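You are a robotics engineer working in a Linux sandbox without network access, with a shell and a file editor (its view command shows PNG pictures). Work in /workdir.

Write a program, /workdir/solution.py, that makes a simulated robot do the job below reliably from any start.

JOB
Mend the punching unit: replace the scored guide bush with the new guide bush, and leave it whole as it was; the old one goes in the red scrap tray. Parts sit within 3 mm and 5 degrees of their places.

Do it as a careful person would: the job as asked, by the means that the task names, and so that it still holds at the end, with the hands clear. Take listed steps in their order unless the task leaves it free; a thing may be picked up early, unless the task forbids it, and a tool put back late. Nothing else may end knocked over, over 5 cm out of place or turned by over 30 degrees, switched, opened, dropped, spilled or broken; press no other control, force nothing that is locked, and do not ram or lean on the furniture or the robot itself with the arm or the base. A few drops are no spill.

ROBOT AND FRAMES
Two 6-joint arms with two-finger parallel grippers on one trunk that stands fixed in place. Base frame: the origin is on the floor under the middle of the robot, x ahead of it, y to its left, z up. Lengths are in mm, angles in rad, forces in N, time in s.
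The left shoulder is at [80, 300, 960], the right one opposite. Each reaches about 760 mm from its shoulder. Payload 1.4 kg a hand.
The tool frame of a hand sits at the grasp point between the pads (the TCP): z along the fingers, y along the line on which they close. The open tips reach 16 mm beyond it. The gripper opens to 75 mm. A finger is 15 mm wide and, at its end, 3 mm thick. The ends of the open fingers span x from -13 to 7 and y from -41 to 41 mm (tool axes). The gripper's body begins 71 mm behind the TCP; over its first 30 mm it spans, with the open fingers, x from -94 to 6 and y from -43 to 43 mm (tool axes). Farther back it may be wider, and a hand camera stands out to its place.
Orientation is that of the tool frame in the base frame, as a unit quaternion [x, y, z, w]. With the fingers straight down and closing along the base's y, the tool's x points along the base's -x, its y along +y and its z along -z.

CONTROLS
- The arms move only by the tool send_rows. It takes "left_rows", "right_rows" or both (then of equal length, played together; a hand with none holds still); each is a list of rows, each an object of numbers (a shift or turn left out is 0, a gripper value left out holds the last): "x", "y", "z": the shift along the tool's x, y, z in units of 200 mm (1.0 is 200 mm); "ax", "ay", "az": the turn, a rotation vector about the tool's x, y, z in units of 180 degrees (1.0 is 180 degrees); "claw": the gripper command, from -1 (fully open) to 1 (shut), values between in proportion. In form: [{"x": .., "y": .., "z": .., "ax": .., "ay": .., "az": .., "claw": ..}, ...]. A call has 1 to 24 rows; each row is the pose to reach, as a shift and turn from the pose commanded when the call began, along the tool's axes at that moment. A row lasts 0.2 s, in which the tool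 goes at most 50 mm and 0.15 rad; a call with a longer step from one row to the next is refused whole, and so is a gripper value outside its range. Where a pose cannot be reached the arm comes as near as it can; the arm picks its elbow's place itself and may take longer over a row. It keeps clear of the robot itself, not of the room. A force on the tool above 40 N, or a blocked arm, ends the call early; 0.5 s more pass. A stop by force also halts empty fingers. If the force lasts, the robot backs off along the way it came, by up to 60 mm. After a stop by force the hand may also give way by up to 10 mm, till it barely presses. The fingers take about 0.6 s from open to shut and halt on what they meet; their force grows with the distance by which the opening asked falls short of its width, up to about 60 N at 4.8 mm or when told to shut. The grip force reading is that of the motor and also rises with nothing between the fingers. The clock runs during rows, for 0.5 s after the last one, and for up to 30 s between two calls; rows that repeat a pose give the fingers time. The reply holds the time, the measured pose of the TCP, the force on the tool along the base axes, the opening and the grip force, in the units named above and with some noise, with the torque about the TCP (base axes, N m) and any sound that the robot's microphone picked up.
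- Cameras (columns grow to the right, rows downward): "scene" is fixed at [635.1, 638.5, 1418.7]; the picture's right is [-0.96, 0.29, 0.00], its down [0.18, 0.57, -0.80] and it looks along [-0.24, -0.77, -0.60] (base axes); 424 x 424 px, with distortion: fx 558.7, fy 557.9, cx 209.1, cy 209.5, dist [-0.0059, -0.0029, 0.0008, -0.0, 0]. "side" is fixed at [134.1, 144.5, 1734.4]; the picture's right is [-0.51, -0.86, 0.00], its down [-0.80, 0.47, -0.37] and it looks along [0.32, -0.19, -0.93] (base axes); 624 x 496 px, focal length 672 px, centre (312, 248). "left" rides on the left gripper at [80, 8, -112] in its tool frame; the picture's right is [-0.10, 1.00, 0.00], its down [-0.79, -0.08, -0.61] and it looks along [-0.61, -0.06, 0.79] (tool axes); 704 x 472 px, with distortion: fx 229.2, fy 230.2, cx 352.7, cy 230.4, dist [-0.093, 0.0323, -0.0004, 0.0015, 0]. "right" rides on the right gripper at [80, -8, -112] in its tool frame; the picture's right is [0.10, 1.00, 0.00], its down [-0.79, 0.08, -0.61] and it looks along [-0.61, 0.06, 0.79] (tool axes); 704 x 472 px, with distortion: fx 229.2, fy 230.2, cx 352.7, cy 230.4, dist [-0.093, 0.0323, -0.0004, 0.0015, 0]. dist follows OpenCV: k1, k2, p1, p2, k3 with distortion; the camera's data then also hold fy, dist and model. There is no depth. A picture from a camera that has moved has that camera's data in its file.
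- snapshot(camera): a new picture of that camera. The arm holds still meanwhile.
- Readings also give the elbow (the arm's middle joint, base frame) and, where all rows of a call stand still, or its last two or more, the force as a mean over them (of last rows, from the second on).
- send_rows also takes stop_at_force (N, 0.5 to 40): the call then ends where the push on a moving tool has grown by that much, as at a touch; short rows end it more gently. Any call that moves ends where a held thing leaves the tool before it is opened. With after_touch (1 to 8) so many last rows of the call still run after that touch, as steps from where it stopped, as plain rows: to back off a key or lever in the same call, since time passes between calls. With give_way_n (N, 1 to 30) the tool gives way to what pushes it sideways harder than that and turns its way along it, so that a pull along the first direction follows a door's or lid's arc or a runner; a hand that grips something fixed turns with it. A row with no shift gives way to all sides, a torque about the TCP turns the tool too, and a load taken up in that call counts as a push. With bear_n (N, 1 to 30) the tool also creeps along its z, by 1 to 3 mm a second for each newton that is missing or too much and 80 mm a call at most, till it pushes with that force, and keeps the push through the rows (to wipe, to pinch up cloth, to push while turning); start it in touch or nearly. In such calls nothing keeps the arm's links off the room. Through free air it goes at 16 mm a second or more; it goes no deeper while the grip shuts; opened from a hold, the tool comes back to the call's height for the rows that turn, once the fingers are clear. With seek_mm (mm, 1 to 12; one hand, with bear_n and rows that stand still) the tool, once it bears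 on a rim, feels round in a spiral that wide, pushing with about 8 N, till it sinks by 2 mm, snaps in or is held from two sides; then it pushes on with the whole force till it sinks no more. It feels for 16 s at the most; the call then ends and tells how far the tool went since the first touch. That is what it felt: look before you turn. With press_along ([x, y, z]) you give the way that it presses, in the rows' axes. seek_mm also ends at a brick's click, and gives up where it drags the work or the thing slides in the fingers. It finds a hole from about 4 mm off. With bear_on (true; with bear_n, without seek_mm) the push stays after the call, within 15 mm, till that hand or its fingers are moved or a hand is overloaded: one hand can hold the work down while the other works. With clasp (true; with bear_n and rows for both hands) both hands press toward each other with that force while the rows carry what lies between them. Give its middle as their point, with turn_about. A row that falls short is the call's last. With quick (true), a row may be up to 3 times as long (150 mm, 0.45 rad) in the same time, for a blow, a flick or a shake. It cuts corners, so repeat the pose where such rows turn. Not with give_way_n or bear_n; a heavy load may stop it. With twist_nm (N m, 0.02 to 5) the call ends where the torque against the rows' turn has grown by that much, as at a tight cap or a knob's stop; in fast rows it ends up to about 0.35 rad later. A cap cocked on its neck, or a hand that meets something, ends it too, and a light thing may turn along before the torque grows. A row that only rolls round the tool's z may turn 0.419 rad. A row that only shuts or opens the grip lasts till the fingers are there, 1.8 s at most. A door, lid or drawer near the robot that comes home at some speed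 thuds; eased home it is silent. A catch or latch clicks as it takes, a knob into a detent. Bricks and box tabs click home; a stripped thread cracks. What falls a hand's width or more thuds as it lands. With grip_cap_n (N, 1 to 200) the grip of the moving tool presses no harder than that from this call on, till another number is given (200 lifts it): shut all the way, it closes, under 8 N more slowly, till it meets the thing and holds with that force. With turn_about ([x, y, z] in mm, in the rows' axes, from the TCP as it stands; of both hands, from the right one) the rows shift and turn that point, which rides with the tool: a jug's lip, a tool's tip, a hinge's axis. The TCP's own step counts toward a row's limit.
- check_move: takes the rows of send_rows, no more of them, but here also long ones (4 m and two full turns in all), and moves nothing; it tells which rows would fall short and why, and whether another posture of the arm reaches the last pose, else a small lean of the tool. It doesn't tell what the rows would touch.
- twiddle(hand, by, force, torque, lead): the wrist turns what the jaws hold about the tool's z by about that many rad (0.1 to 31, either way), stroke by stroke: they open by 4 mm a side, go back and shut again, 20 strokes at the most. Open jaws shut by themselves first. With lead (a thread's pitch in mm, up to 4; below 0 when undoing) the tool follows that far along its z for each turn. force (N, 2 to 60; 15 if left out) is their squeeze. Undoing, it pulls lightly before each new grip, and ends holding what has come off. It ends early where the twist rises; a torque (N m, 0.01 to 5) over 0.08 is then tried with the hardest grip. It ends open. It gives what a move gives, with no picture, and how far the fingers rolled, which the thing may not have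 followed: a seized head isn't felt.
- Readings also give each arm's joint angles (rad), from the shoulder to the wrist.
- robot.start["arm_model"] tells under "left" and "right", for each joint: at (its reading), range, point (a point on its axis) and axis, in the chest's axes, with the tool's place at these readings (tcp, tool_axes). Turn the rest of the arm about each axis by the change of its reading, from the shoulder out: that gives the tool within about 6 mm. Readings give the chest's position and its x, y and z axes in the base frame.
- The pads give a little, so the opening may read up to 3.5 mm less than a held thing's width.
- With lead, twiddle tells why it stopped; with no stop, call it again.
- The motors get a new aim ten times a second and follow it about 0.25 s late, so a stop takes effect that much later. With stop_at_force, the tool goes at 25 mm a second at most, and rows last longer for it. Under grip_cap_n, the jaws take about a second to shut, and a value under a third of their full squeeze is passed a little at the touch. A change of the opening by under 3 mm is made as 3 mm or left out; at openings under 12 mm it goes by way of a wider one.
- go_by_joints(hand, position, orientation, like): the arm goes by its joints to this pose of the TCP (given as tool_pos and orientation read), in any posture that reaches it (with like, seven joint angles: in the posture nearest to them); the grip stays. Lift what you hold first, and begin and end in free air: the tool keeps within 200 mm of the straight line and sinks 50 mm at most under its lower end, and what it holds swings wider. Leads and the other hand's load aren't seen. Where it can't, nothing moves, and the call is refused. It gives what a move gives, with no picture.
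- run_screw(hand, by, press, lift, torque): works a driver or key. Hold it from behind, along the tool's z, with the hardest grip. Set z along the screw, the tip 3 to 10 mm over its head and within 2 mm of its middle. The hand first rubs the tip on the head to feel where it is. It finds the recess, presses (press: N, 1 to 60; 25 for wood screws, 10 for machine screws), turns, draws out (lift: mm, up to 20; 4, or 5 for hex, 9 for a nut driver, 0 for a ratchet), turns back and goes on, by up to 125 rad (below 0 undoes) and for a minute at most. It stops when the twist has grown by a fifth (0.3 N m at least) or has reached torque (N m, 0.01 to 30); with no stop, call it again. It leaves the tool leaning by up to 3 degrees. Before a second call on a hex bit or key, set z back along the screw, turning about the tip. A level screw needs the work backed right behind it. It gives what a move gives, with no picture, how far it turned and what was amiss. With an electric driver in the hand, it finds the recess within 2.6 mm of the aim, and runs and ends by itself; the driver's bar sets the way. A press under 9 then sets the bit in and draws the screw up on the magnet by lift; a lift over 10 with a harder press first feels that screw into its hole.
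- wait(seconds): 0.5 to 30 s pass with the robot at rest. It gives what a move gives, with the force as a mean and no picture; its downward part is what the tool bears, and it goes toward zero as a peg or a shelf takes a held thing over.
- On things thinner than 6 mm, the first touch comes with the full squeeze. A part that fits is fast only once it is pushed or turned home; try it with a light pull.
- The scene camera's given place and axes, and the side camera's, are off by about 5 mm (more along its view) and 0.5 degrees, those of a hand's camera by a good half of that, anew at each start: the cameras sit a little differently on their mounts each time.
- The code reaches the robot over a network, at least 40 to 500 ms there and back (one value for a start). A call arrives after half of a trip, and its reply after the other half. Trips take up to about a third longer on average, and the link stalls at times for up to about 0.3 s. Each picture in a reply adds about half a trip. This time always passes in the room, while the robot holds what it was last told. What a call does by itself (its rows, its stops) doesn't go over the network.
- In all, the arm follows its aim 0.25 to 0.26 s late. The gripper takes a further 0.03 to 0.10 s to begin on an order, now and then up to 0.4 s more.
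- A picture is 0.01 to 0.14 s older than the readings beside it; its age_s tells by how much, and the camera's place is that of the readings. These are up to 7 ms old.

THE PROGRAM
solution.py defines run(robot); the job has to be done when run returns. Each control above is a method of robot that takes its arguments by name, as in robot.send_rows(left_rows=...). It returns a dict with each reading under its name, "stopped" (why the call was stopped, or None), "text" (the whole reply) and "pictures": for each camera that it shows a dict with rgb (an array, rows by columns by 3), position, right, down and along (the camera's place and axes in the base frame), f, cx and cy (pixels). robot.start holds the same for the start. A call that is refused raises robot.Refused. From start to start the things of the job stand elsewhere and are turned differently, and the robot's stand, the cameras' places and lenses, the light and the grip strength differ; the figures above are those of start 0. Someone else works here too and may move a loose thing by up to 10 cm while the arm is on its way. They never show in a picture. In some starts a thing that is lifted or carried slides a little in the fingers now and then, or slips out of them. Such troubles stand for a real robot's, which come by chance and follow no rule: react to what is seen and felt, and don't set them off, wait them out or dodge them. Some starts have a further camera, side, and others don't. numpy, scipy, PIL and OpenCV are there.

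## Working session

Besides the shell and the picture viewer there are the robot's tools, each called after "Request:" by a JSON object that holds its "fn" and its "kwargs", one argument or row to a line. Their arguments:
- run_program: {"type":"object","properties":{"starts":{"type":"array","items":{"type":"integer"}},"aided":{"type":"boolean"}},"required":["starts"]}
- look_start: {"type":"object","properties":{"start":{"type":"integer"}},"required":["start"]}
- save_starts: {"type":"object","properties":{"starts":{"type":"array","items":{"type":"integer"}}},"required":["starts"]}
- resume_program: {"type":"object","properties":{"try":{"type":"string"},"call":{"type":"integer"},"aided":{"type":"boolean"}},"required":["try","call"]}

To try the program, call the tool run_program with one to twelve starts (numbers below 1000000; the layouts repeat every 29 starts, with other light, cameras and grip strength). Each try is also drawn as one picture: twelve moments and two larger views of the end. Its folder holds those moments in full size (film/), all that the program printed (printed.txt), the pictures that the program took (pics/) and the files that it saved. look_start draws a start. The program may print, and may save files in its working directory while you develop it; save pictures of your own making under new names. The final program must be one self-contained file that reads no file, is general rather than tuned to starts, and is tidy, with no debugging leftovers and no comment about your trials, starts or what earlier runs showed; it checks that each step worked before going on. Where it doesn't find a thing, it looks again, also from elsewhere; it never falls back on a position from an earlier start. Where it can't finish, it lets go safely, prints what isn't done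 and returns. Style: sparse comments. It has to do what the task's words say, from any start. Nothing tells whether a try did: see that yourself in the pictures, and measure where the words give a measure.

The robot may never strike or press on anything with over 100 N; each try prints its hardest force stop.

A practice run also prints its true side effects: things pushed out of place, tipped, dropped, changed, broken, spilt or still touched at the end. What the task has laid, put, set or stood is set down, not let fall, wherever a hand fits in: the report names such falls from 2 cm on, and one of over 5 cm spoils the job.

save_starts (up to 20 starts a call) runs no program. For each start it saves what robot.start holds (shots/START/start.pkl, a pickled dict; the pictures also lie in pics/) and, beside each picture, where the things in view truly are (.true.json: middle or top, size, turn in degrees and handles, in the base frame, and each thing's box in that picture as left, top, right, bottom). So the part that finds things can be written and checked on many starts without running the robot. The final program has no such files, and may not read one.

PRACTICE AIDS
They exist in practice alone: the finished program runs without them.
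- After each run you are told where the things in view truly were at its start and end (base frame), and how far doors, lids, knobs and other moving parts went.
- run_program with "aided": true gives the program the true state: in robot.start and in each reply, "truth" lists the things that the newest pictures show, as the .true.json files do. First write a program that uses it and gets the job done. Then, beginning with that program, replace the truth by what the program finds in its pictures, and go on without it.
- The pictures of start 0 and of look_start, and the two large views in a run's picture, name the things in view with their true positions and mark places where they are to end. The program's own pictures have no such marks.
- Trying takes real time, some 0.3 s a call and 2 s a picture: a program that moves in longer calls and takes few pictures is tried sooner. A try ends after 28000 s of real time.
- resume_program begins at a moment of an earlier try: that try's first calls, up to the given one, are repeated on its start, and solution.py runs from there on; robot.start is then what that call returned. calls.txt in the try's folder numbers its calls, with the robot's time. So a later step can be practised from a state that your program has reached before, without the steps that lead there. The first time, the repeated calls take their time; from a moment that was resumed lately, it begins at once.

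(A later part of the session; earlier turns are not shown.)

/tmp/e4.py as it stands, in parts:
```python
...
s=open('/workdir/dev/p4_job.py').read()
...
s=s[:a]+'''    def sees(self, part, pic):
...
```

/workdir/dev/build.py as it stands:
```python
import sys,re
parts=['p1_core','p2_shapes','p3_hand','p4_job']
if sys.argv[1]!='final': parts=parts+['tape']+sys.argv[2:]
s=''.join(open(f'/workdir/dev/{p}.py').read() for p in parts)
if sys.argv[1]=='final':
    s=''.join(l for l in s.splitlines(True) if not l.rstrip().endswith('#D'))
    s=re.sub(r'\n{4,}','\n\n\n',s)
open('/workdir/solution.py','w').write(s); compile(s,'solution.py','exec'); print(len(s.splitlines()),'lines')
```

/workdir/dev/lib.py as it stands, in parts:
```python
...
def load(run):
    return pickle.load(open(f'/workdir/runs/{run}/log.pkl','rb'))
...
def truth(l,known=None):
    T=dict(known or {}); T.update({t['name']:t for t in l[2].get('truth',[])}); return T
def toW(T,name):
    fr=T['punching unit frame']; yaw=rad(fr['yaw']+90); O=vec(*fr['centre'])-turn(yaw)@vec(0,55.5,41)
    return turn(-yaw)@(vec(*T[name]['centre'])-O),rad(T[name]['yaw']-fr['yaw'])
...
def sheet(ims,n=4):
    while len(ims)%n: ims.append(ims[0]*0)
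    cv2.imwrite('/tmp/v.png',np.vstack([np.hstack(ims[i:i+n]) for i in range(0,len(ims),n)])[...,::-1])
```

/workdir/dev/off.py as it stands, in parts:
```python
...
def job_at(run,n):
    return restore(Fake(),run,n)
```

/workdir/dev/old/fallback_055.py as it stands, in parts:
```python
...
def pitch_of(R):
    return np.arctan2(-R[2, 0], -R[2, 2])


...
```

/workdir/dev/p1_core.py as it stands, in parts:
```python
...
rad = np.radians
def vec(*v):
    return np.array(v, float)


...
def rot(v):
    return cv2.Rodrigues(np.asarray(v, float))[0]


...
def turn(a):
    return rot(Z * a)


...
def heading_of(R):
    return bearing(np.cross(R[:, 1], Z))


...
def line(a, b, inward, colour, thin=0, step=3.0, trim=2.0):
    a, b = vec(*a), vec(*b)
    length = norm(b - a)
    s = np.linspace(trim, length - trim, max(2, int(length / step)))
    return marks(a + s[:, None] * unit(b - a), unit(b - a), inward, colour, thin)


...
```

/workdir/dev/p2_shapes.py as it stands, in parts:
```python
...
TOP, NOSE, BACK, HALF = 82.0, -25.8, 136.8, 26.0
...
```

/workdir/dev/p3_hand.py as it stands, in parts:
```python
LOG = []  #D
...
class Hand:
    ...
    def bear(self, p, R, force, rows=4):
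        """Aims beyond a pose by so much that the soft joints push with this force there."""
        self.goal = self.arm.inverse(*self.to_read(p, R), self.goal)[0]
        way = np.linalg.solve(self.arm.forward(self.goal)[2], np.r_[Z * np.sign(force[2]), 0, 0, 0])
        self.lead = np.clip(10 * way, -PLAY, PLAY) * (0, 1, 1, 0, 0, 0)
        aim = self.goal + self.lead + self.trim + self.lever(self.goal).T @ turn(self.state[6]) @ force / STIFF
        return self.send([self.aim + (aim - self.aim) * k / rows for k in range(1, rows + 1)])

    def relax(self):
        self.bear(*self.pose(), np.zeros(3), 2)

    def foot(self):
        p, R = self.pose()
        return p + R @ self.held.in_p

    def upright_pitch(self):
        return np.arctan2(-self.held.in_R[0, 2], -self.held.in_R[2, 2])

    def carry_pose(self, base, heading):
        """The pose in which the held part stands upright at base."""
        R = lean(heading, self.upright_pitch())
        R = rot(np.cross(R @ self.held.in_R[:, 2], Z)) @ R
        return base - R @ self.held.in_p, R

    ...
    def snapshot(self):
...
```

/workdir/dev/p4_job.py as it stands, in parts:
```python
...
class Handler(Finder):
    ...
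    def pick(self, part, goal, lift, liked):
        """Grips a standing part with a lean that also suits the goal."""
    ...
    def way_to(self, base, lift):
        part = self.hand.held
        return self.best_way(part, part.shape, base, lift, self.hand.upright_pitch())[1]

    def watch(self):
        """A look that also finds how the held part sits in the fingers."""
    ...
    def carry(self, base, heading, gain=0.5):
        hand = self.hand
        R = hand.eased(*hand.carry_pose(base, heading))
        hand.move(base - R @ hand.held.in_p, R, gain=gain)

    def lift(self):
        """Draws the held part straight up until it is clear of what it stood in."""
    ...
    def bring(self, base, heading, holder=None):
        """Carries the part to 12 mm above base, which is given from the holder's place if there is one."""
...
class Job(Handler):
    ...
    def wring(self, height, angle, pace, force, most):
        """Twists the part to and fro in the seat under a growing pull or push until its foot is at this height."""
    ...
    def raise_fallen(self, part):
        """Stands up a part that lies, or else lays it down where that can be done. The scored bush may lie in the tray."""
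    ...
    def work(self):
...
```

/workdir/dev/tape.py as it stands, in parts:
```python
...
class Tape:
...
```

View /tmp/v.png

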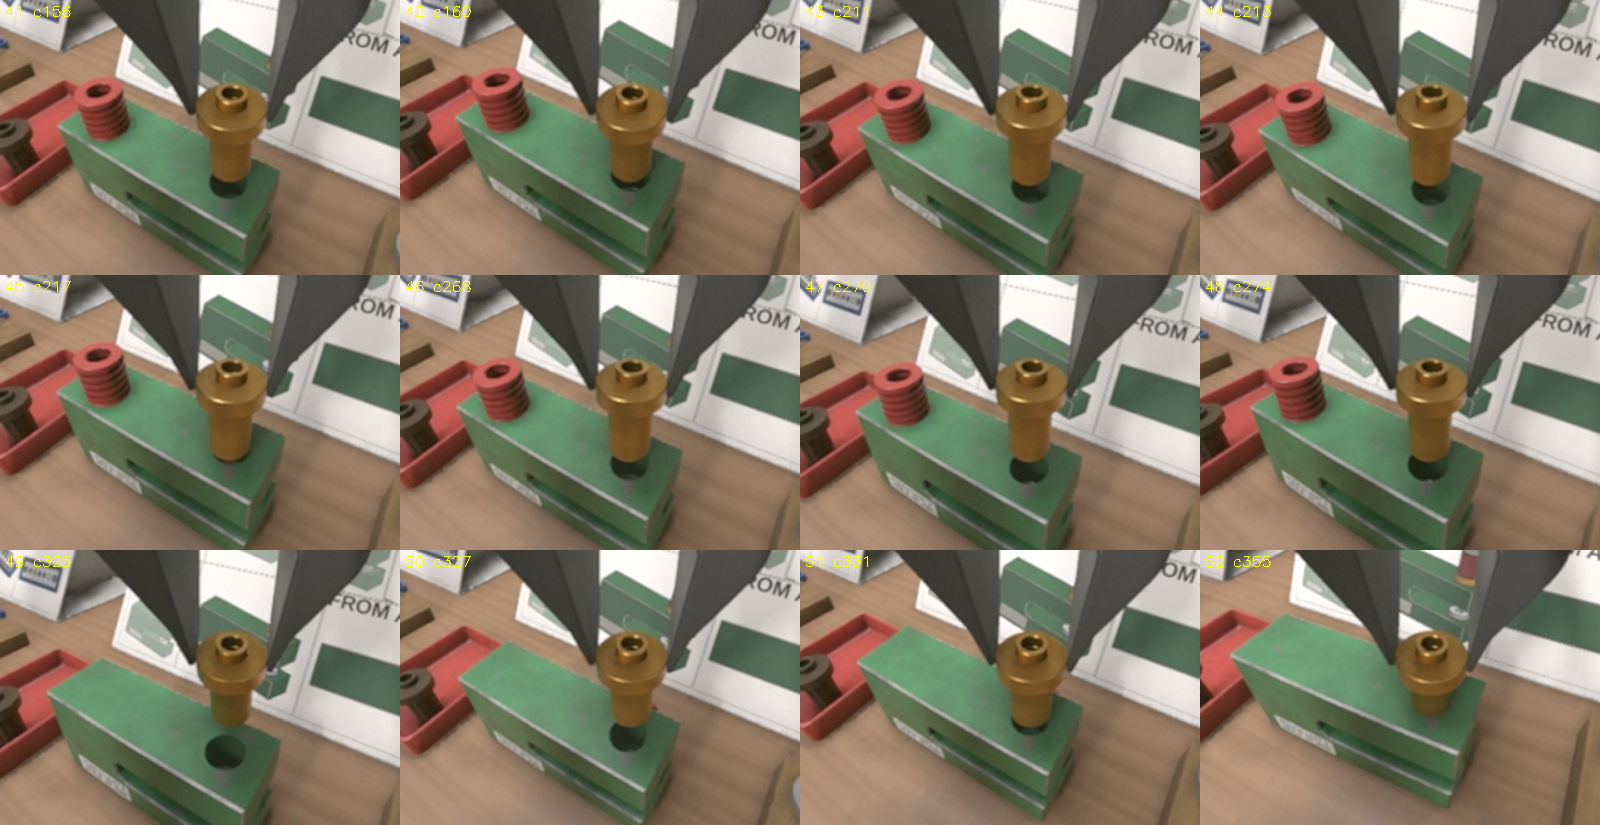

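```bash
cd /workdir; sed -n 272,326p runs/055_start141/calls.txt | awk '{printf "%s:%s ", $1,$2}'; echo; cat dev/rubs.py; cat dev/rt.py; cat > solution.py <<'E'
def run(robot):
    r = robot.snapshot(camera="right")
    print(r["right_tool_pos"], r["right_ft_force"], r["right_moment"], r["right_finger_gap"])
    for t in r["truth"]:
        if t["name"] in ("guide bush", "stripper spring", "punching unit frame"):
            print({k: v for k, v in t.items() if k not in ("box", "size", "handles")})
E
```

```text
272:358.2 273:359.2 274:359.3 275:360.2 276:361.0 277:361.8 278:362.8 279:364.2 280:365.6 281:367.0 282:368.4 283:369.8 284:371.3 285:372.7 286:374.1 287:375.5 288:376.9 289:378.3 290:379.7 291:381.1 292:382.5 293:383.9 294:385.3 295:386.7 296:388.1 297:389.5 298:390.9 299:392.3 300:393.7 301:395.1 302:396.5 303:397.9 304:399.3 305:400.7 306:402.1 307:403.5 308:404.9 309:406.3 310:407.7 311:409.1 312:410.5 313:411.9 314:413.3 315:414.7 316:416.1 317:417.5 318:418.9 319:420.3 320:421.7 321:423.1 322:424.5 323:425.5 324:427.1 325:427.2 326:428.6 
exec(open('/workdir/dev/lib.py').read())
NAME={'spring':('stripper spring',17),'new bush':('guide bush',27.5)}
for run in sys.argv[1:]:
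    run=run.split('/')[-1]; T={}; cur=[]; info=None
    def flush():
        if not cur: return
        a=np.array(cur); z=a[:,2]; d=np.nonzero(z<np.median(z[:3])-2.2)[0]; k=d[0] if len(d) else None
        o=a[:k if k else None,0]
        print(run[:3],run[9:],info,f'n{len(a)} z0 {z[0]:.1f} out0 {a[0,0]:.1f} range {o.min():.1f}..{o.max():.1f}', f'IN k{k} at {a[k-1,0]:.1f}' if k else 'miss', f'end z {z[-1]:.1f}')
    for l in load(run):
        if l[0]=='look':
            flush(); cur=[]; T=truth(l,T); d=l[4]
            if d['held'] in NAME and NAME[d['held']][0] in T:
                R,p=d['things'][d['held']]; n,h=NAME[d['held']]; e=p+R[:,2]*h-toW(T,n)[0]
                A=turn(bearing(np.cross(d['axes'][:,1],Z))); e=e@A; info=f"{d['held'][:3]} p{np.degrees(np.arctan2(-d['axes'][2,0],-d['axes'][2,2])):.0f} err {e[0]:.1f} {e[1]:.1f} {e[2]:.1f}"
        elif l[0]=='rub': cur.append(l[2])
    flush()
exec(open('/workdir/dev/lib.py').read())
for run in sys.argv[1:]:
    cur=[];T={};n=0
    for l in load(run):
        if l[0]=='rub': cur.append(l[2])
        if l[0]=='look':
            T=truth(l,T)
            if len(cur)>25:
                a=np.array(cur); print(run[-3:],'out',' '.join(f'{x:.1f}' for x in a[::2,0])); print('    z  ',' '.join(f'{x:.1f}' for x in a[::2,2])); print('    mid',' '.join(f'{x:.1f}' for x in (a[:-1:2,1]+a[1::2,1])/2)); print('    amp',' '.join(f'{x:.1f}' for x in abs(a[:-1:2,1]-a[1::2,1])/2))
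            cur=[]
```

Request:
{"fn": "resume_program", "kwargs": {
  "try": "055_start141",
  "call": 310,
  "aided": true
}}

```text
start 141: the program crashed; ended at 408 s after 1 calls; force stops 0; side effects: pu bush is still touched; picture: runs/058_start141/film.png
truly, at the start (base frame, mm): guide bush middle [417.0, -249.0, 767.0], turned 159.0 degrees; stripper spring middle [483.0, -122.0, 849.0], turned -90.0 degrees; spring collar middle [483.0, -122.0, 871.0], turned -90.0 degrees; headed punch middle [483.0, -122.0, 838.0], turned -90.0 degrees; scored guide bush middle [483.0, -122.0, 811.0], turned -90.0 degrees; red scrap tray top [473.0, 100.0, 744.0], turned -90.0 degrees; blue plug gauge middle [425.0, 297.0, 773.0], turned -90.0 degrees; green plug gauge middle [449.0, 253.0, 773.0], turned -90.0 degrees; white plug gauge middle [473.0, 297.0, 773.0], turned -90.0 degrees; red plug gauge middle [497.0, 253.0, 773.0], turned -90.0 degrees; gauge block middle [473.0, 275.0, 751.0], turned -90.0 degrees; tool block middle [493.0, -249.0, 755.0], turned -96.0 degrees; yellow plug gauge middle [521.0, 297.0, 773.0], turned -90.0 degrees; punching unit frame middle [483.0, -66.0, 781.0], turned -90.0 degrees; stamped bracket middle [417.0, 470.0, 751.0], turned -90.0 degrees; scrap tray middle [473.0, 100.0, 754.0], turned -90.0 degrees
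truly, at the end (base frame, mm): guide bush middle [491.0, -120.0, 850.0], turned 173.0 degrees; stripper spring middle [478.0, -20.0, 839.0], turned -75.0 degrees; spring collar middle [525.0, -252.0, 775.0], turned -107.0 degrees; headed punch middle [524.0, -251.0, 798.0], turned -106.0 degrees; scored guide bush middle [442.0, 81.0, 771.0], turned -60.0 degrees; red scrap tray top [473.0, 100.0, 744.0], turned -90.0 degrees; punching unit frame middle [483.0, -67.0, 781.0], turned -90.0 degrees; tool block middle [493.0, -249.0, 755.0], turned -96.0 degrees; leaflet middle [691.0, -82.0, 873.0], turned -90.0 degrees; scrap tray middle [473.0, 100.0, 754.0], turned -90.0 degrees; blue plug gauge middle [425.0, 297.0, 773.0], turned -90.0 degrees; green plug gauge middle [449.0, 253.0, 773.0], turned -90.0 degrees; white plug gauge middle [473.0, 297.0, 773.0], turned -90.0 degrees; red plug gauge middle [497.0, 253.0, 773.0], turned -90.0 degrees; gauge block middle [473.0, 275.0, 751.0], turned -90.0 degrees; yellow plug gauge middle [521.0, 297.0, 773.0], turned -90.0 degrees
Traceback (most recent call last):
  File "solution.py", line 3, in run
    print(r["right_tool_pos"], r["right_ft_force"], r["right_moment"], r["right_finger_gap"])
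          ~^^^^^^^^^^^^^^^^^^
KeyError: 'right_tool_pos'
```

```bash
cd /workdir; cp dev/old/fallback_055.py solution.py; python3 dev/rt.py 056_start141; cat > /tmp/t.py <<'E'
exec(open('/workdir/dev/lib.py').read())
for run in sys.argv[1:]:
    run=run.split('/')[-1]; held=None; rubs=[]; cur=[]; F=[]; T={}; sp=[]; cs=[]; Fs=[]
    for l in load(run):
        if l[0]=='look':
            held=l[4]['held']
            if cur: rubs.append(np.array(cur)); cur=[]
            if cs: sp.append(np.array(cs)); cs=[]
        elif l[0]=='rub' and held=='new bush': cur.append(l[2])
        elif l[0]=='rub' and held=='spring': cs.append(l[2])
        elif l[0]=='wring' and held=='new bush': F.append(l[3])
        elif l[0]=='wring' and held=='spring': Fs.append(l[3])
    if rubs: print(run[:3],run[9:],'bush n',[len(a) for a in rubs],'z0 %.1f'%np.median(rubs[-1][:3,2]),'out %.1f'%rubs[-1][-1,0],'Fmax %.0f'%max(F,default=0),'| spring',[len(a) for a in sp],'F %.0f'%max(Fs,default=0))
E
python3 /tmp/t.py runs/056* runs/052* runs/051* runs/049* runs/034* runs/031*
```

```text
056 141 bush n [23] z0 -2.7 out -6.0 Fmax 10 | spring [3] F 4
056 143 bush n [12] z0 -2.9 out 0.7 Fmax 4 | spring [44, 14] F 7
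052 114 bush n [12] z0 -0.8 out -0.5 Fmax 4 | spring [44, 15] F 7
052 115 bush n [34] z0 -0.4 out 1.8 Fmax 15 | spring [6] F 4
052 116 bush n [44, 15] z0 -2.0 out 2.2 Fmax 4 | spring [14] F 7
052 117 bush n [7] z0 -1.8 out -1.0 Fmax 4 | spring [9] F 6
052 118 bush n [14] z0 -3.0 out 1.0 Fmax 4 | spring [20] F 4
052 119 bush n [16] z0 -2.0 out -0.0 Fmax 4 | spring [17] F 7
052 120 bush n [39] z0 -1.2 out -6.7 Fmax 5 | spring [44, 11] F 4
052 121 bush n [11] z0 -3.4 out -1.6 Fmax 12 | spring [2] F 4
052 122 bush n [7] z0 -1.8 out -1.1 Fmax 4 | spring [44, 6] F 4
052 123 bush n [13] z0 -3.2 out 0.1 Fmax 4 | spring [2] F 4
052 124 bush n [10] z0 -2.1 out -0.2 Fmax 4 | spring [16] F 4
052 125 bush n [44, 44, 44, 44, 16] z0 -2.5 out -0.1 Fmax 14 | spring [2] F 4
051 108 bush n [6] z0 -2.8 out -0.3 Fmax 4 | spring [6] F 6
051 109 bush n [23] z0 -1.8 out -1.6 Fmax 4 | spring [10] F 4
051 110 bush n [15] z0 -0.6 out 0.1 Fmax 13 | spring [13] F 4
051 111 bush n [9] z0 -1.7 out -0.9 Fmax 4 | spring [27] F 5
051 112 bush n [44, 17] z0 -0.7 out 0.3 Fmax 14 | spring [9] F 4
051 113 bush n [16] z0 -2.6 out 1.0 Fmax 4 | spring [6] F 5
049 100 bush n [16] z0 -2.9 out 1.3 Fmax 12 | spring [2] F 4
049 101 bush n [18] z0 -1.1 out 0.3 Fmax 13 | spring [13] F 4
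049 102 bush n [14] z0 -3.3 out 0.6 Fmax 4 | spring [2] F 8
049 103 bush n [24] z0 -1.3 out -4.6 Fmax 4 | spring [10] F 5
049 104 bush n [44, 23] z0 -2.0 out -0.8 Fmax 4 | spring [4] F 4
049 105 bush n [44, 8] z0 -1.8 out -1.3 Fmax 4 | spring [44, 4] F 6
049 106 bush n [4] z0 -2.1 out -3.4 Fmax 4 | spring [12] F 8
049 107 bush n [4] z0 -5.1 out -1.1 Fmax 4 | spring [5] F 6
034 10 bush n [14] z0 -2.2 out -1.0 Fmax 5 | spring [13] F 7
034 11 bush n [4] z0 -3.2 out -1.3 Fmax 4 | spring [44, 11] F 8
034 15 bush n [14] z0 -2.8 out -0.2 Fmax 4 | spring [44, 20] F 8
034 19 bush n [14] z0 -1.9 out -1.0 Fmax 4 | spring [17] F 8
034 21 bush n [39] z0 -2.1 out -1.3 Fmax 16 | spring [4] F 4
034 23 bush n [44, 44, 4] z0 -3.1 out -1.1 Fmax 15 | spring [1] F 4
034 26 bush n [17] z0 -2.3 out -1.4 Fmax 4 | spring [26] F 5
031 61 bush n [15] z0 -1.8 out -1.2 Fmax 4 | spring [6] F 6
031 62 bush n [44] z0 -3.2 out -1.8 Fmax 5 | spring [23] F 9
031 75 bush n [20] z0 -2.4 out -0.5 Fmax 4 | spring [5] F 8
031 80 bush n [15] z0 -2.7 out -0.3 Fmax 13 | spring [3] F 4
031 86 bush n [15] z0 -3.2 out 1.3 Fmax 11 | spring [3] F 4
```

```bash
cd /workdir; cat > /tmp/t.py <<'E'
exec(open('/workdir/dev/lib.py').read())
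W,H=330,230; ims=[]
for run in sys.argv[1:]:
    held=None; cur=[]; T={}; e=None
    for l in load(run):
        if l[0]=='look':
            if cur:
                a=np.array(cur); im=np.full((H,W,3),255,np.uint8)
                for v in range(-8,9,2): cv2.line(im,(0,int(H/2-v*13)),(W,int(H/2-v*13)),(150,150,150) if v==0 else (230,230,230),1)
                for j,c in ((1,(120,200,120)),(0,(0,0,255)),(2,(255,0,0))):
                    y=a[:,j]-(np.median(a[:3,2]) if j==2 else 0); y=y*(3 if j==2 else 1)
                    cv2.polylines(im,[np.c_[np.arange(len(a))*7.4+3,H/2-y*13].astype(np.int32)],False,c,1+(j!=1))
                cv2.putText(im,f'{run[9:]} err {e[0]:.1f} {e[1]:.1f} {e[2]:.1f} z0 {np.median(a[:3,2]):.1f}',(4,14),0,.45,(0,0,0),1); cv2.rectangle(im,(0,0),(W-1,H-1),(0,0,0),1); ims.append(im); cur=[]
            held=l[4]['held']; T=truth(l,T); d=l[4]
            if held=='new bush':
                R,p=d['things'][held]; e=(p+R[:,2]*27.5-toW(T,'guide bush')[0])@turn(heading_of(d['axes']))
        elif l[0]=='rub' and held=='new bush': cur.append(l[2])
sheet(ims,5)
E
python3 /tmp/t.py 052_start125 034_start23 051_start112 052_start115 034_start21 056_start141 052_start116 049_start104 049_start105 052_start120 052_start121 051_start110 049_start101 031_start86 049_start100
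```

```text
(no output)
```

View /tmp/v.png

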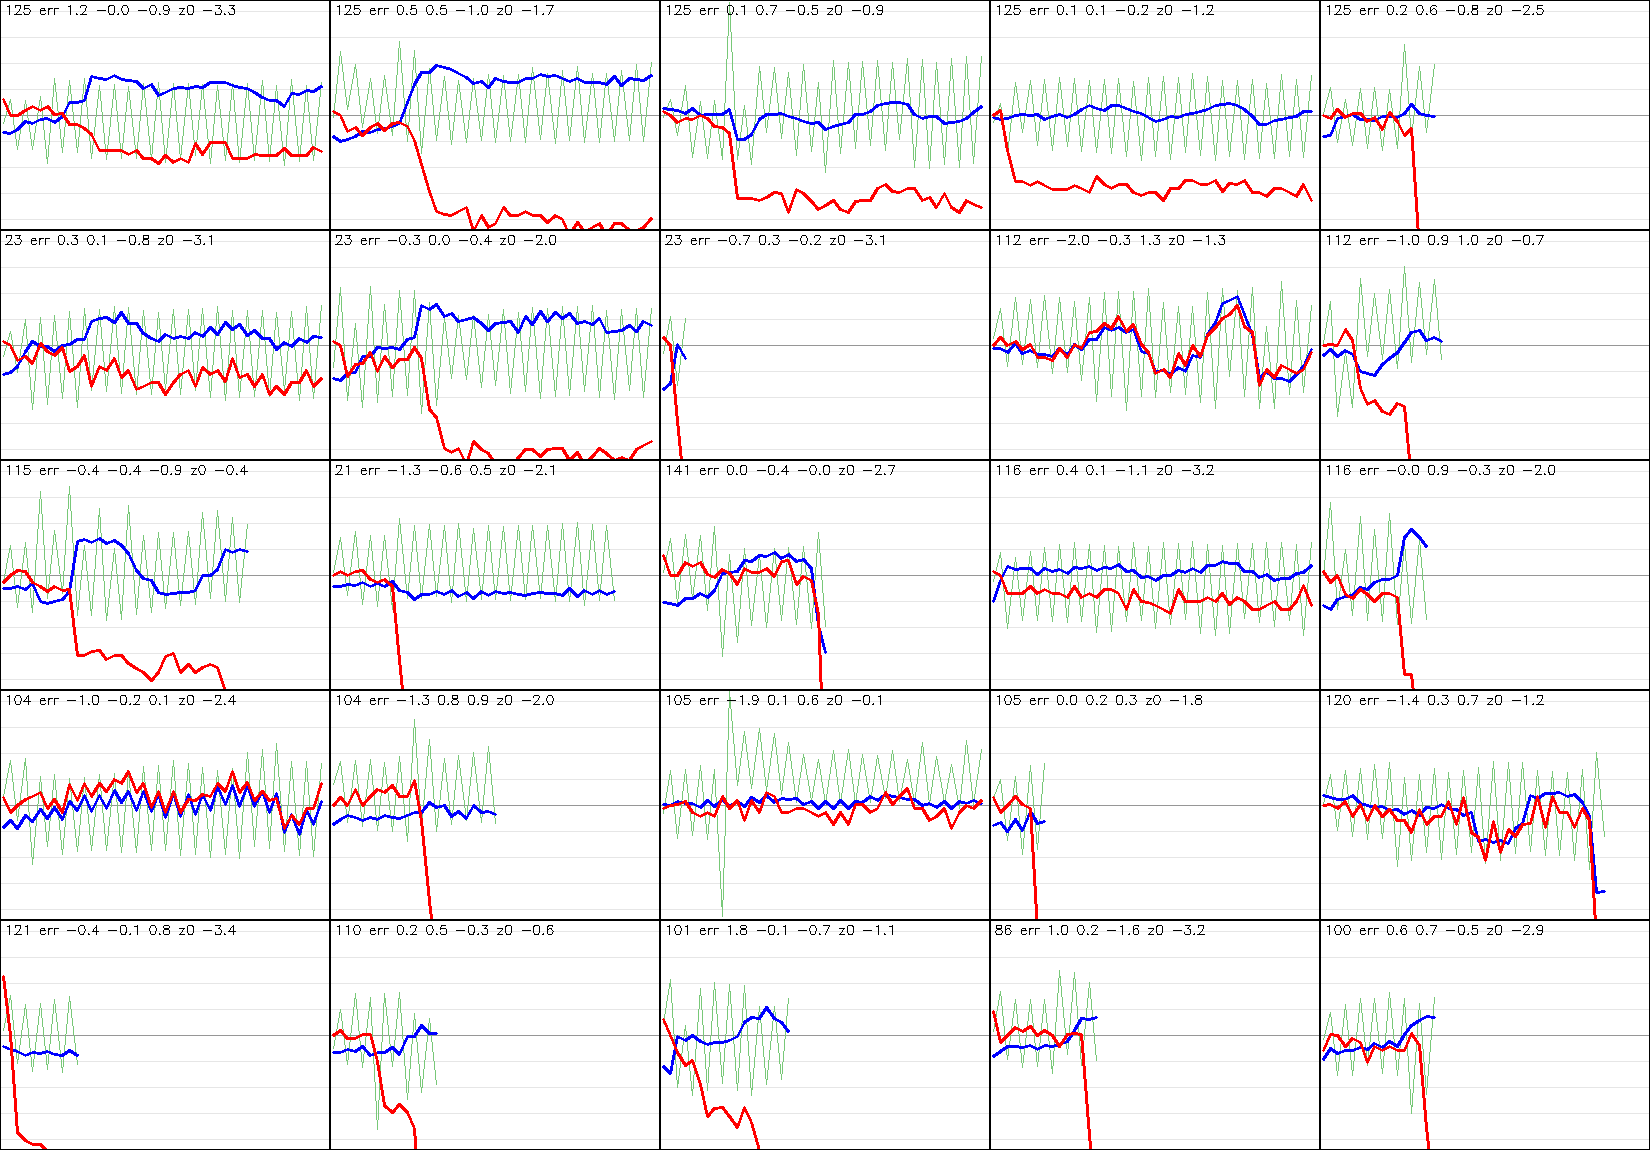

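```bash
cd /workdir; cat dev/off.py; cat dev/tape.py; cat dev/mkr.py; cat dev/xd.py
```

```text
import sys
src=''.join(open(f'/workdir/dev/{p}.py').read() for p in ('p1_core','p2_shapes','p3_hand','p4_job','tape'))
exec(src)
exec(open('/workdir/dev/lib.py').read().split('\n',2)[2])
class Fake:
    pass
def job_at(run,n):
    return restore(Fake(),run,n)


SHAPES={k:v for k,v in globals().items() if isinstance(v,(Round,Box))}
def freeze(job):
    if job is None or job.hand is None: return None
    name={id(v):k for k,v in SHAPES.items()}
    def th(t): d=dict(t.__dict__); d['shape']=name.get(id(t.shape)) or t.shape.waist-5; d['whole']=name[id(t.whole)]; del d['home'],d['hue']; return d
    def ha(h):
        d={k:v for k,v in h.__dict__.items() if k not in('robot','things','arm')}
        d['held']=h.held and job.things.index(h.held); d['mount']=dict(h.mount.__dict__); return d
    return pickle.dumps(([th(t) for t in job.things],[ha(h) for h in job.hands],job.hands.index(job.hand)))
def restore(robot,run,n):
    start,calls,states=pickle.load(open(f'/workdir/runs/{run}/tape.pkl','rb'))
    robot.start=start; job=Job(robot); robot.job=job
    things,hands,k=pickle.loads(states[n])
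    for t,d in zip(job.things,things): d.pop('hue',0); w=d.pop('whole',None); t.whole=SHAPES[w] if w else t.whole; t.__dict__.update(d); t.shape=SHAPES[d['shape']] if isinstance(d['shape'],str) else punch_shape(d['shape'])
    for h,d in zip(job.hands,hands):
        h.mount.__dict__.update(d.pop('mount')); h.__dict__.update(d); h.held=None if d['held'] is None else job.things[d['held']]
    job.hand=job.hands[k]
    return job
DROPS,SEED={},0
class Tape:
    def __init__(self,robot):
        self.robot,self.calls,self.states,self.job=robot,[],[],None
        self.start,self.Refused=robot.start,robot.Refused
    def __getattr__(self,name):
        def call(**kw):
            self.states.append(freeze(self.job))
            if name=='send_rows': self.spoil(kw,sys._getframe(1))
            r=getattr(self.robot,name)(**kw)
            self.calls.append(name); return r
        return call
    def spoil(self,kw,f):
        part=self.job and self.job.hand and self.job.hand.held
        if not part or DROPS.get(part.name,0)<=0: return
        if not hasattr(Tape,'rng'): Tape.rng=np.random.default_rng(int(self.start['pictures']['scene']['rgb'].astype(int).sum())+SEED)
        names=[]; g=f
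        while g: names.append(g.f_code.co_name); g=g.f_back
        rows=next(iter(kw.values()))
        if 'travel' not in names or 'lay' in names or Tape.rng.random()>(.15 if 'rise' in names else len(rows)/13): return
        k=int(Tape.rng.integers(0,min(11 if part.name=='punch' else 16,len(rows)))); DROPS[part.name]-=1
        rows[k]['claw']=float(1-(part.width+9)/37.5); del rows[k+3:]
        self.job.hand.aim=self.job.hand.goal=f.f_locals['fine'][f.f_locals['i']+len(rows)-1]
        rows+=[dict(rows[-1],claw=c) for c in (rows[k]['claw'],1.,1.,1.,1.)]
    def save(self):
        self.states.append(freeze(self.job)); pickle.dump((self.start,self.calls,self.states),open('tape.pkl','wb'))
# usage: mkr.py tail RUN:call ...   -> dev/xr.py, built into solution.py
exec(open('/workdir/dev/lib.py').read())
import os
tab={}
for a in sys.argv[2:]:
    run,n=a.split(':'); calls=[l for l in load(run) if l[0] in('send','look')]
    if n=='d':
        k=0
        for l in load(run):
            k+=l[0] in('send','look')
            if l[0]=='drop' and l[1]=='punch': break
        n=k+(run[:3]<'037' and run[:3]=='035')+(run[:3]>='037')
    n=int(n); l=calls[n-1]; assert l[0]=='send'
    tab[tuple(l[2]['right_tool_pos']+l[2]['left_tool_pos'])]=(run,n); print(run,n)
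open('/workdir/dev/xr.py','w').write(f'''

TAB={tab}
def run(robot):
    robot = Tape(robot); here = vec(*robot.start['right_tool_pos'], *robot.start['left_tool_pos'])
    job = restore(robot, *TAB[min(TAB, key=lambda k: norm(vec(*k) - here))]); job.hand.held = job.hand.held if job.hand.gap > 5 else None
    h = job.hand; h.aim = h.goal = h.q; h.take(robot.robot.go_by_joints(hand=h.side, position=h.p.tolist(), orientation=Rotation.from_matrix(h.R).as_quat().tolist())); h.lead = h.lead * 0
    try:
{open('/workdir/dev/'+sys.argv[1]).read()}
        print('OK')
    except Trouble as t:
        print('Trouble', t)
    finally:
        pickle.dump(LOG, open('log.pkl', 'wb')); robot.save()
''')
os.system('python3 /workdir/dev/build.py dev xr')
DROPS.update({'spring':1,'scored bush':1,'new bush':1})
```

```bash
cd /workdir; cat > dev/gm.py <<'E'
# grip feasibility map for a lying spring
exec(open('/workdir/dev/off.py').read())
import time
run,call=sys.argv[1],int(sys.argv[2])
for x,y in ((50,10),(44,60),(50,110),(65,60),(-44,60)):
    row=[]
    for yaw in range(0,180,30):
        job=job_at(run,call); job.failures=1; s=job.spring; job.hand.held=None
        s.R=turn(rad(yaw))@rot(Y*np.pi/2); ext=17*abs(np.cos(rad(yaw)))+15.75*abs(np.sin(rad(yaw)))
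        s.p=vec(np.sign(x)*max(abs(x),26+ext),y,15.75)-17*s.R[:,2]
        LOG.clear(); job.grasp=lambda g:None; job.lay=lambda *a:None; t=time.time()
        try: job.raise_fallen(s); l=LOG[-1]; row.append(f'{l[2]}{"e" if l[4]==34 else ""} p{l[6]} s{l[5]}')
        except Trouble as e: row.append('none')
    print((x,y),' | '.join(row),f'{time.time()-t:.0f}s',flush=True)
E
python3 dev/gm.py 056_start141 203
```

```text
(50, 10) 245 p9 s-23 | 728 p9 s8 | 630e p9 s-51 | 344e p9 s-20 | 840e p9 s10 | 635 p9 s-51 3s
(44, 60) 519 p15 s-29 | none | none | 541e p15 s-26 | none | none 3s
(50, 110) 616 p21 s-33 | 759 p21 s-2 | none | 595e p21 s-31 | 801e p21 s0 | none 2s
(65, 60) 358 p21 s-27 | 621 p21 s3 | 807e p27 s-56 | 345e p21 s-25 | 664e p21 s5 | 760 p27 s-55 5s
(-44, 60) 299 p39 s-34 | 368 p51 s-4 | 365e p51 s-62 | 261e p39 s-31 | 345e p51 s-1 | 137 p51 s-61 4s
```

```bash
cd /workdir; cat > dev/xb.py <<'E'


def rub2(self, mouth, heading, depth, firming, cap, wave):
    hand, axes = self.hand, turn(heading)
    self.carry(mouth + 6 * Z, heading)
    self.watch()
    for height in (4, 2, 0):
        self.carry(mouth + height * Z, heading, 0.5 if height else 0)
    hand.bear(*hand.carry_pose(mouth, heading), -1.8 * Z, 2)
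    strokes, outward = {1: 1.5, -1: 1.5}, 0.0
    for k in range(36):
        out, _, z = (hand.foot() - mouth) @ axes
        LOG.append(('rub', k, (hand.foot() - mouth) @ axes))
        if z < -depth or abs(out) > 7:
            break
        way, sunk = (-1) ** k, max(0, -z - depth + 2.2)
        lane = 0 if sunk else -(1.2 + k / 12) * np.sin(0.4 * k)
        outward = 0.7 * outward if sunk else np.clip(outward + 0.1 * (lane - out), -1.2, 1.2)
        side = outward + 0.12 * lane if not wave else 0 if sunk else -wave * min(1, 0.4 + k / 16) * np.sin(0.5 * k) - 0.1 * out
        force = axes @ vec(side, way * strokes[way], -1.8 - 0.8 * sunk - min(firming * k, cap))
        hand.bear(*hand.carry_pose(mouth + z * Z, heading), force)
        swing = way * (hand.foot() - mouth) @ axes[:, 1]
        strokes[way] = np.clip(strokes[way] + np.clip(0.16 * (4 - swing), -1, 0.5), 0.5, 3.5)
    return z < 1.8 - depth, k, z


def trials(self):
    hand, part = self.hand, self.new
    self.pick(part, part.home, 50, 18)
    heading = self.way_to(part.home, 50)
    V = [(0, 0, 0), (0.1, 2.2, 0), (0.2, 4, 0), (0.1, 2.2, 1.6)]; res = [[] for v in V]
    try:
        for n in range(16):
            hand.relax(); self.lift(); self.bring(TOP * Z, heading); a = hand.upright_pitch()
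            ok, k, z = rub2(self, TOP * Z + turn(heading) @ X * (0, -1, 1, 0)[n // 4], heading, 7, *V[(n + n // 4) % 4])
            if ok: self.wring(TOP + 1, 10, 1.5, 4, 14)
            hand.relax(); self.lift()
            res[(n + n // 4) % 4].append(f'{k}{"" if ok else "X"}/{np.degrees(hand.upright_pitch() - a):+.0f}')
    except Trouble as t: print(t)
    print(*[' '.join(r) for r in res], sep=' | ')
    raise SystemExit
Job.fit_new = trials
def run(robot):
    robot = Tape(robot); job = Job(robot)
    try: job.work()
    except (Trouble, SystemExit) as t: print(t)
    finally: pickle.dump(LOG, open('log.pkl', 'wb'))
E
python3 dev/build.py dev xb
```

```text
1875 lines
```

Request:
{"fn": "run_program", "kwargs": {
  "starts": [125,23,141,116],
  "aided": true
}}

```text
start 125: the program ran to its end; ended at 920 s after 741 calls; force stops 0; side effects: pu bush is still touched; picture: runs/059_start125/film.png
truly, at the start (base frame, mm): guide bush middle [325.0, -394.0, 767.0], turned -119.0 degrees; stripper spring middle [361.0, -463.0, 849.0], turned -135.0 degrees; spring collar middle [361.0, -463.0, 871.0], turned -135.0 degrees; headed punch middle [361.0, -463.0, 838.0], turned -135.0 degrees; scored guide bush middle [361.0, -463.0, 811.0], turned -135.0 degrees; red scrap tray top [511.0, -299.0, 744.0], turned -135.0 degrees; punching unit frame middle [401.0, -424.0, 781.0], turned -135.0 degrees; tool block middle [281.0, -515.0, 755.0], turned -135.0 degrees; scrap tray middle [511.0, -299.0, 754.0], turned -135.0 degrees; leaflet middle [526.0, -550.0, 873.0], turned -135.0 degrees; green plug gauge middle [602.0, -174.0, 773.0], turned -135.0 degrees
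truly, at the end (base frame, mm): guide bush middle [372.0, -469.0, 866.0], turned -143.0 degrees; stripper spring middle [436.0, -390.0, 839.0], turned -120.0 degrees; spring collar middle [304.0, -538.0, 775.0], turned -150.0 degrees; headed punch middle [304.0, -538.0, 798.0], turned -150.0 degrees; scored guide bush middle [478.0, -290.0, 771.0], turned -104.0 degrees; red scrap tray top [511.0, -299.0, 744.0], turned -135.0 degrees; punching unit frame middle [401.0, -424.0, 781.0], turned -135.0 degrees; tool block middle [281.0, -515.0, 755.0], turned -135.0 degrees; leaflet middle [526.0, -550.0, 873.0], turned -135.0 degrees; scrap tray middle [511.0, -299.0, 754.0], turned -135.0 degrees; red plug gauge middle [636.0, -208.0, 773.0], turned -135.0 degrees; green plug gauge middle [602.0, -174.0, 773.0], turned -135.0 degrees; gauge block middle [635.0, -175.0, 751.0], turned -135.0 degrees; white plug gauge middle [651.0, -160.0, 773.0], turned -135.0 degrees; yellow plug gauge middle [684.0, -194.0, 773.0], turned -135.0 degrees; blue plug gauge middle [617.0, -126.0, 773.0], turned -135.0 degrees
35/+0 23/-0 8/-0 15/-0 | 19/+0 35X/+0 11/+0 15/+0 | 16/-0 35X/-0 35X/-0 14/-0 | 12/-0 12/-0 11/-0 11/-0

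start 23: the program ran to its end; ended at 1105 s after 845 calls; force stops 0; side effects: pu bush is still touched; picture: runs/059_start23/film.png
truly, at the start (base frame, mm): guide bush middle [404.0, -158.0, 767.0], turned 174.0 degrees; stripper spring middle [483.0, -122.0, 849.0], turned -90.0 degrees; spring collar middle [483.0, -122.0, 871.0], turned -90.0 degrees; headed punch middle [483.0, -122.0, 838.0], turned -90.0 degrees; scored guide bush middle [483.0, -122.0, 811.0], turned -90.0 degrees; red scrap tray top [473.0, 100.0, 744.0], turned -90.0 degrees; tool block middle [463.0, -215.0, 755.0], turned -90.0 degrees; punching unit frame middle [483.0, -66.0, 781.0], turned -90.0 degrees; scrap tray middle [473.0, 100.0, 754.0], turned -90.0 degrees; green plug gauge middle [449.0, 253.0, 773.0], turned -90.0 degrees; blue plug gauge middle [425.0, 297.0, 773.0], turned -90.0 degrees; red plug gauge middle [497.0, 253.0, 773.0], turned -90.0 degrees; white plug gauge middle [473.0, 297.0, 773.0], turned -90.0 degrees; gauge block middle [473.0, 275.0, 751.0], turned -90.0 degrees; yellow plug gauge middle [521.0, 297.0, 773.0], turned -90.0 degrees; leaflet middle [665.0, -18.0, 873.0], turned -92.0 degrees
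truly, at the end (base frame, mm): guide bush middle [490.0, -121.0, 866.0], turned 179.0 degrees; stripper spring middle [481.0, -17.0, 839.0], turned -78.0 degrees; spring collar middle [495.0, -215.0, 775.0], turned -101.0 degrees; headed punch middle [494.0, -216.0, 798.0], turned -101.0 degrees; scored guide bush middle [435.0, 80.0, 771.0], turned -60.0 degrees; red scrap tray top [473.0, 100.0, 744.0], turned -90.0 degrees; punching unit frame middle [483.0, -66.0, 781.0], turned -90.0 degrees; tool block middle [462.0, -215.0, 755.0], turned -90.0 degrees; leaflet middle [665.0, -18.0, 873.0], turned -92.0 degrees; scrap tray middle [473.0, 100.0, 754.0], turned -90.0 degrees; blue plug gauge middle [425.0, 297.0, 773.0], turned -90.0 degrees; green plug gauge middle [449.0, 253.0, 773.0], turned -90.0 degrees; white plug gauge middle [473.0, 297.0, 773.0], turned -90.0 degrees; red plug gauge middle [497.0, 253.0, 773.0], turned -90.0 degrees; gauge block middle [473.0, 275.0, 751.0], turned -90.0 degrees; yellow plug gauge middle [521.0, 297.0, 773.0], turned -90.0 degrees
15/+4 35X/+13 35X/-0 35X/+0 | 14/+4 11/+5 35X/-1 35X/+1 | 12/+4 2/+7 35/+5 35X/+0 | 35X/-0 3/-0 35X/+0 35X/+0

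start 141: the program ran to its end; ended at 1085 s after 865 calls; force stops 0; side effects: pu bush is still touched; picture: runs/059_start141/film.png
truly, at the start (base frame, mm): guide bush middle [417.0, -249.0, 767.0], turned 159.0 degrees; stripper spring middle [483.0, -122.0, 849.0], turned -90.0 degrees; spring collar middle [483.0, -122.0, 871.0], turned -90.0 degrees; headed punch middle [483.0, -122.0, 838.0], turned -90.0 degrees; scored guide bush middle [483.0, -122.0, 811.0], turned -90.0 degrees; red scrap tray top [473.0, 100.0, 744.0], turned -90.0 degrees; blue plug gauge middle [425.0, 297.0, 773.0], turned -90.0 degrees; green plug gauge middle [449.0, 253.0, 773.0], turned -90.0 degrees; white plug gauge middle [473.0, 297.0, 773.0], turned -90.0 degrees; red plug gauge middle [497.0, 253.0, 773.0], turned -90.0 degrees; gauge block middle [473.0, 275.0, 751.0], turned -90.0 degrees; tool block middle [493.0, -249.0, 755.0], turned -96.0 degrees; yellow plug gauge middle [521.0, 297.0, 773.0], turned -90.0 degrees; punching unit frame middle [483.0, -66.0, 781.0], turned -90.0 degrees; stamped bracket middle [417.0, 470.0, 751.0], turned -90.0 degrees; scrap tray middle [473.0, 100.0, 754.0], turned -90.0 degrees
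truly, at the end (base frame, mm): guide bush middle [488.0, -120.0, 864.0], turned 172.0 degrees; stripper spring middle [479.0, -19.0, 839.0], turned -75.0 degrees; spring collar middle [525.0, -252.0, 775.0], turned -106.0 degrees; headed punch middle [523.0, -252.0, 798.0], turned -107.0 degrees; scored guide bush middle [442.0, 84.0, 771.0], turned -61.0 degrees; red scrap tray top [473.0, 100.0, 744.0], turned -90.0 degrees; punching unit frame middle [483.0, -66.0, 781.0], turned -90.0 degrees; tool block middle [492.0, -249.0, 755.0], turned -96.0 degrees; leaflet middle [691.0, -82.0, 873.0], turned -90.0 degrees; scrap tray middle [473.0, 100.0, 754.0], turned -90.0 degrees; blue plug gauge middle [425.0, 297.0, 773.0], turned -90.0 degrees; green plug gauge middle [449.0, 253.0, 773.0], turned -90.0 degrees; white plug gauge middle [473.0, 297.0, 773.0], turned -90.0 degrees; red plug gauge middle [497.0, 253.0, 773.0], turned -90.0 degrees; gauge block middle [473.0, 275.0, 751.0], turned -90.0 degrees; yellow plug gauge middle [521.0, 297.0, 773.0], turned -90.0 degrees
14/+5 35/+0 35X/+4 35X/+0 | 13/+5 35X/+0 35X/-0 35X/-0 | 14/+8 35X/-0 1/+8 35X/+0 | 10/+7 35X/-0 35X/-0 35X/-0

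start 116: the program ran to its end; ended at 1060 s after 684 calls; force stops 0; side effects: pu bush is still touched; picture: runs/059_start116/film.png
truly, at the start (base frame, mm): guide bush middle [415.0, -159.0, 767.0], turned -17.0 degrees; stripper spring middle [483.0, -122.0, 849.0], turned -90.0 degrees; spring collar middle [483.0, -122.0, 871.0], turned -90.0 degrees; headed punch middle [483.0, -122.0, 838.0], turned -90.0 degrees; scored guide bush middle [483.0, -122.0, 811.0], turned -90.0 degrees; red scrap tray top [473.0, 100.0, 744.0], turned -90.0 degrees; tool block middle [463.0, -215.0, 755.0], turned -90.0 degrees; punching unit frame middle [483.0, -66.0, 781.0], turned -90.0 degrees; scrap tray middle [473.0, 100.0, 754.0], turned -90.0 degrees; green plug gauge middle [449.0, 253.0, 773.0], turned -90.0 degrees; blue plug gauge middle [425.0, 297.0, 773.0], turned -90.0 degrees; red plug gauge middle [497.0, 253.0, 773.0], turned -90.0 degrees; white plug gauge middle [473.0, 297.0, 773.0], turned -90.0 degrees; leaflet middle [678.0, -166.0, 873.0], turned -92.0 degrees; gauge block middle [473.0, 275.0, 751.0], turned -90.0 degrees; yellow plug gauge middle [521.0, 297.0, 773.0], turned -90.0 degrees
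truly, at the end (base frame, mm): guide bush middle [486.0, -120.0, 864.0], turned -21.0 degrees; stripper spring middle [479.0, -16.0, 839.0], turned -75.0 degrees; spring collar middle [495.0, -214.0, 775.0], turned -100.0 degrees; headed punch middle [495.0, -214.0, 798.0], turned -99.0 degrees; scored guide bush middle [435.0, 78.0, 771.0], turned -61.0 degrees; red scrap tray top [473.0, 100.0, 744.0], turned -90.0 degrees; punching unit frame middle [483.0, -66.0, 781.0], turned -90.0 degrees; tool block middle [463.0, -215.0, 755.0], turned -90.0 degrees; leaflet middle [678.0, -166.0, 873.0], turned -92.0 degrees; scrap tray middle [473.0, 100.0, 754.0], turned -90.0 degrees; blue plug gauge middle [425.0, 297.0, 773.0], turned -90.0 degrees; green plug gauge middle [449.0, 253.0, 773.0], turned -90.0 degrees; white plug gauge middle [473.0, 297.0, 773.0], turned -90.0 degrees; red plug gauge middle [497.0, 253.0, 773.0], turned -90.0 degrees; gauge block middle [473.0, 275.0, 751.0], turned -90.0 degrees; yellow plug gauge middle [521.0, 297.0, 773.0], turned -90.0 degrees
35X/+0 8/-0 35X/-1 2/+0 | 13/+0 14/+3 6/+1 3/+0 | 12/+4 14/+0 1/+0 35X/+0 | 11/+0 10/+1 7/+0 35X/+0
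```

```bash
cd /workdir; cp dev/old/fallback_055.py solution.py; cat > dev/rp.py <<'E'
exec(open('/workdir/dev/lib.py').read())
W,H=200,170; ims=[]
for run in sys.argv[1:]:
    held=None; cur=[]; T={}; e=None; n=0
    for l in load(run):
        if l[0]=='look':
            if cur:
                a=np.array(cur); im=np.full((H,W,3),255,np.uint8)
                for v in range(-8,9,2): cv2.line(im,(0,int(H/2-v*9)),(W,int(H/2-v*9)),(150,150,150) if v==0 else (230,230,230),1)
                for j,c in ((1,(120,200,120)),(0,(0,0,255)),(2,(255,0,0))):
                    y=a[:,j]-(e[2] if j==2 else 0); y=y*(2 if j==2 else 1)
                    cv2.polylines(im,[np.c_[np.arange(len(a))*5.4+3,H/2-y*9].astype(np.int32)],False,c,1+(j!=1))
                cv2.putText(im,f'{run[9:]} V{(n+n//4)%4} p{pit:.0f} T{tl} e{e[0]:.1f},{e[1]:.1f}',(4,14),0,.42,(0,0,0),1); cv2.rectangle(im,(0,0),(W-1,H-1),(0,0,0),1); ims.append(im); cur=[]; n+=1
            held=l[4]['held']; T=truth(l,T); d=l[4]
            if held=='new bush':
                R,p=d['things'][held]; e=(p+R[:,2]*27.5-toW(T,'guide bush')[0])@turn(heading_of(d['axes'])); pit=np.degrees(pitch_of(d['axes'])); tl=T['guide bush'].get('tilt')
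        elif l[0]=='rub' and held=='new bush': cur.append(l[2])
sheet(ims,8)
E
python3 dev/rp.py 059_start125 059_start23 059_start141 059_start116
```

```text
(no output)
```

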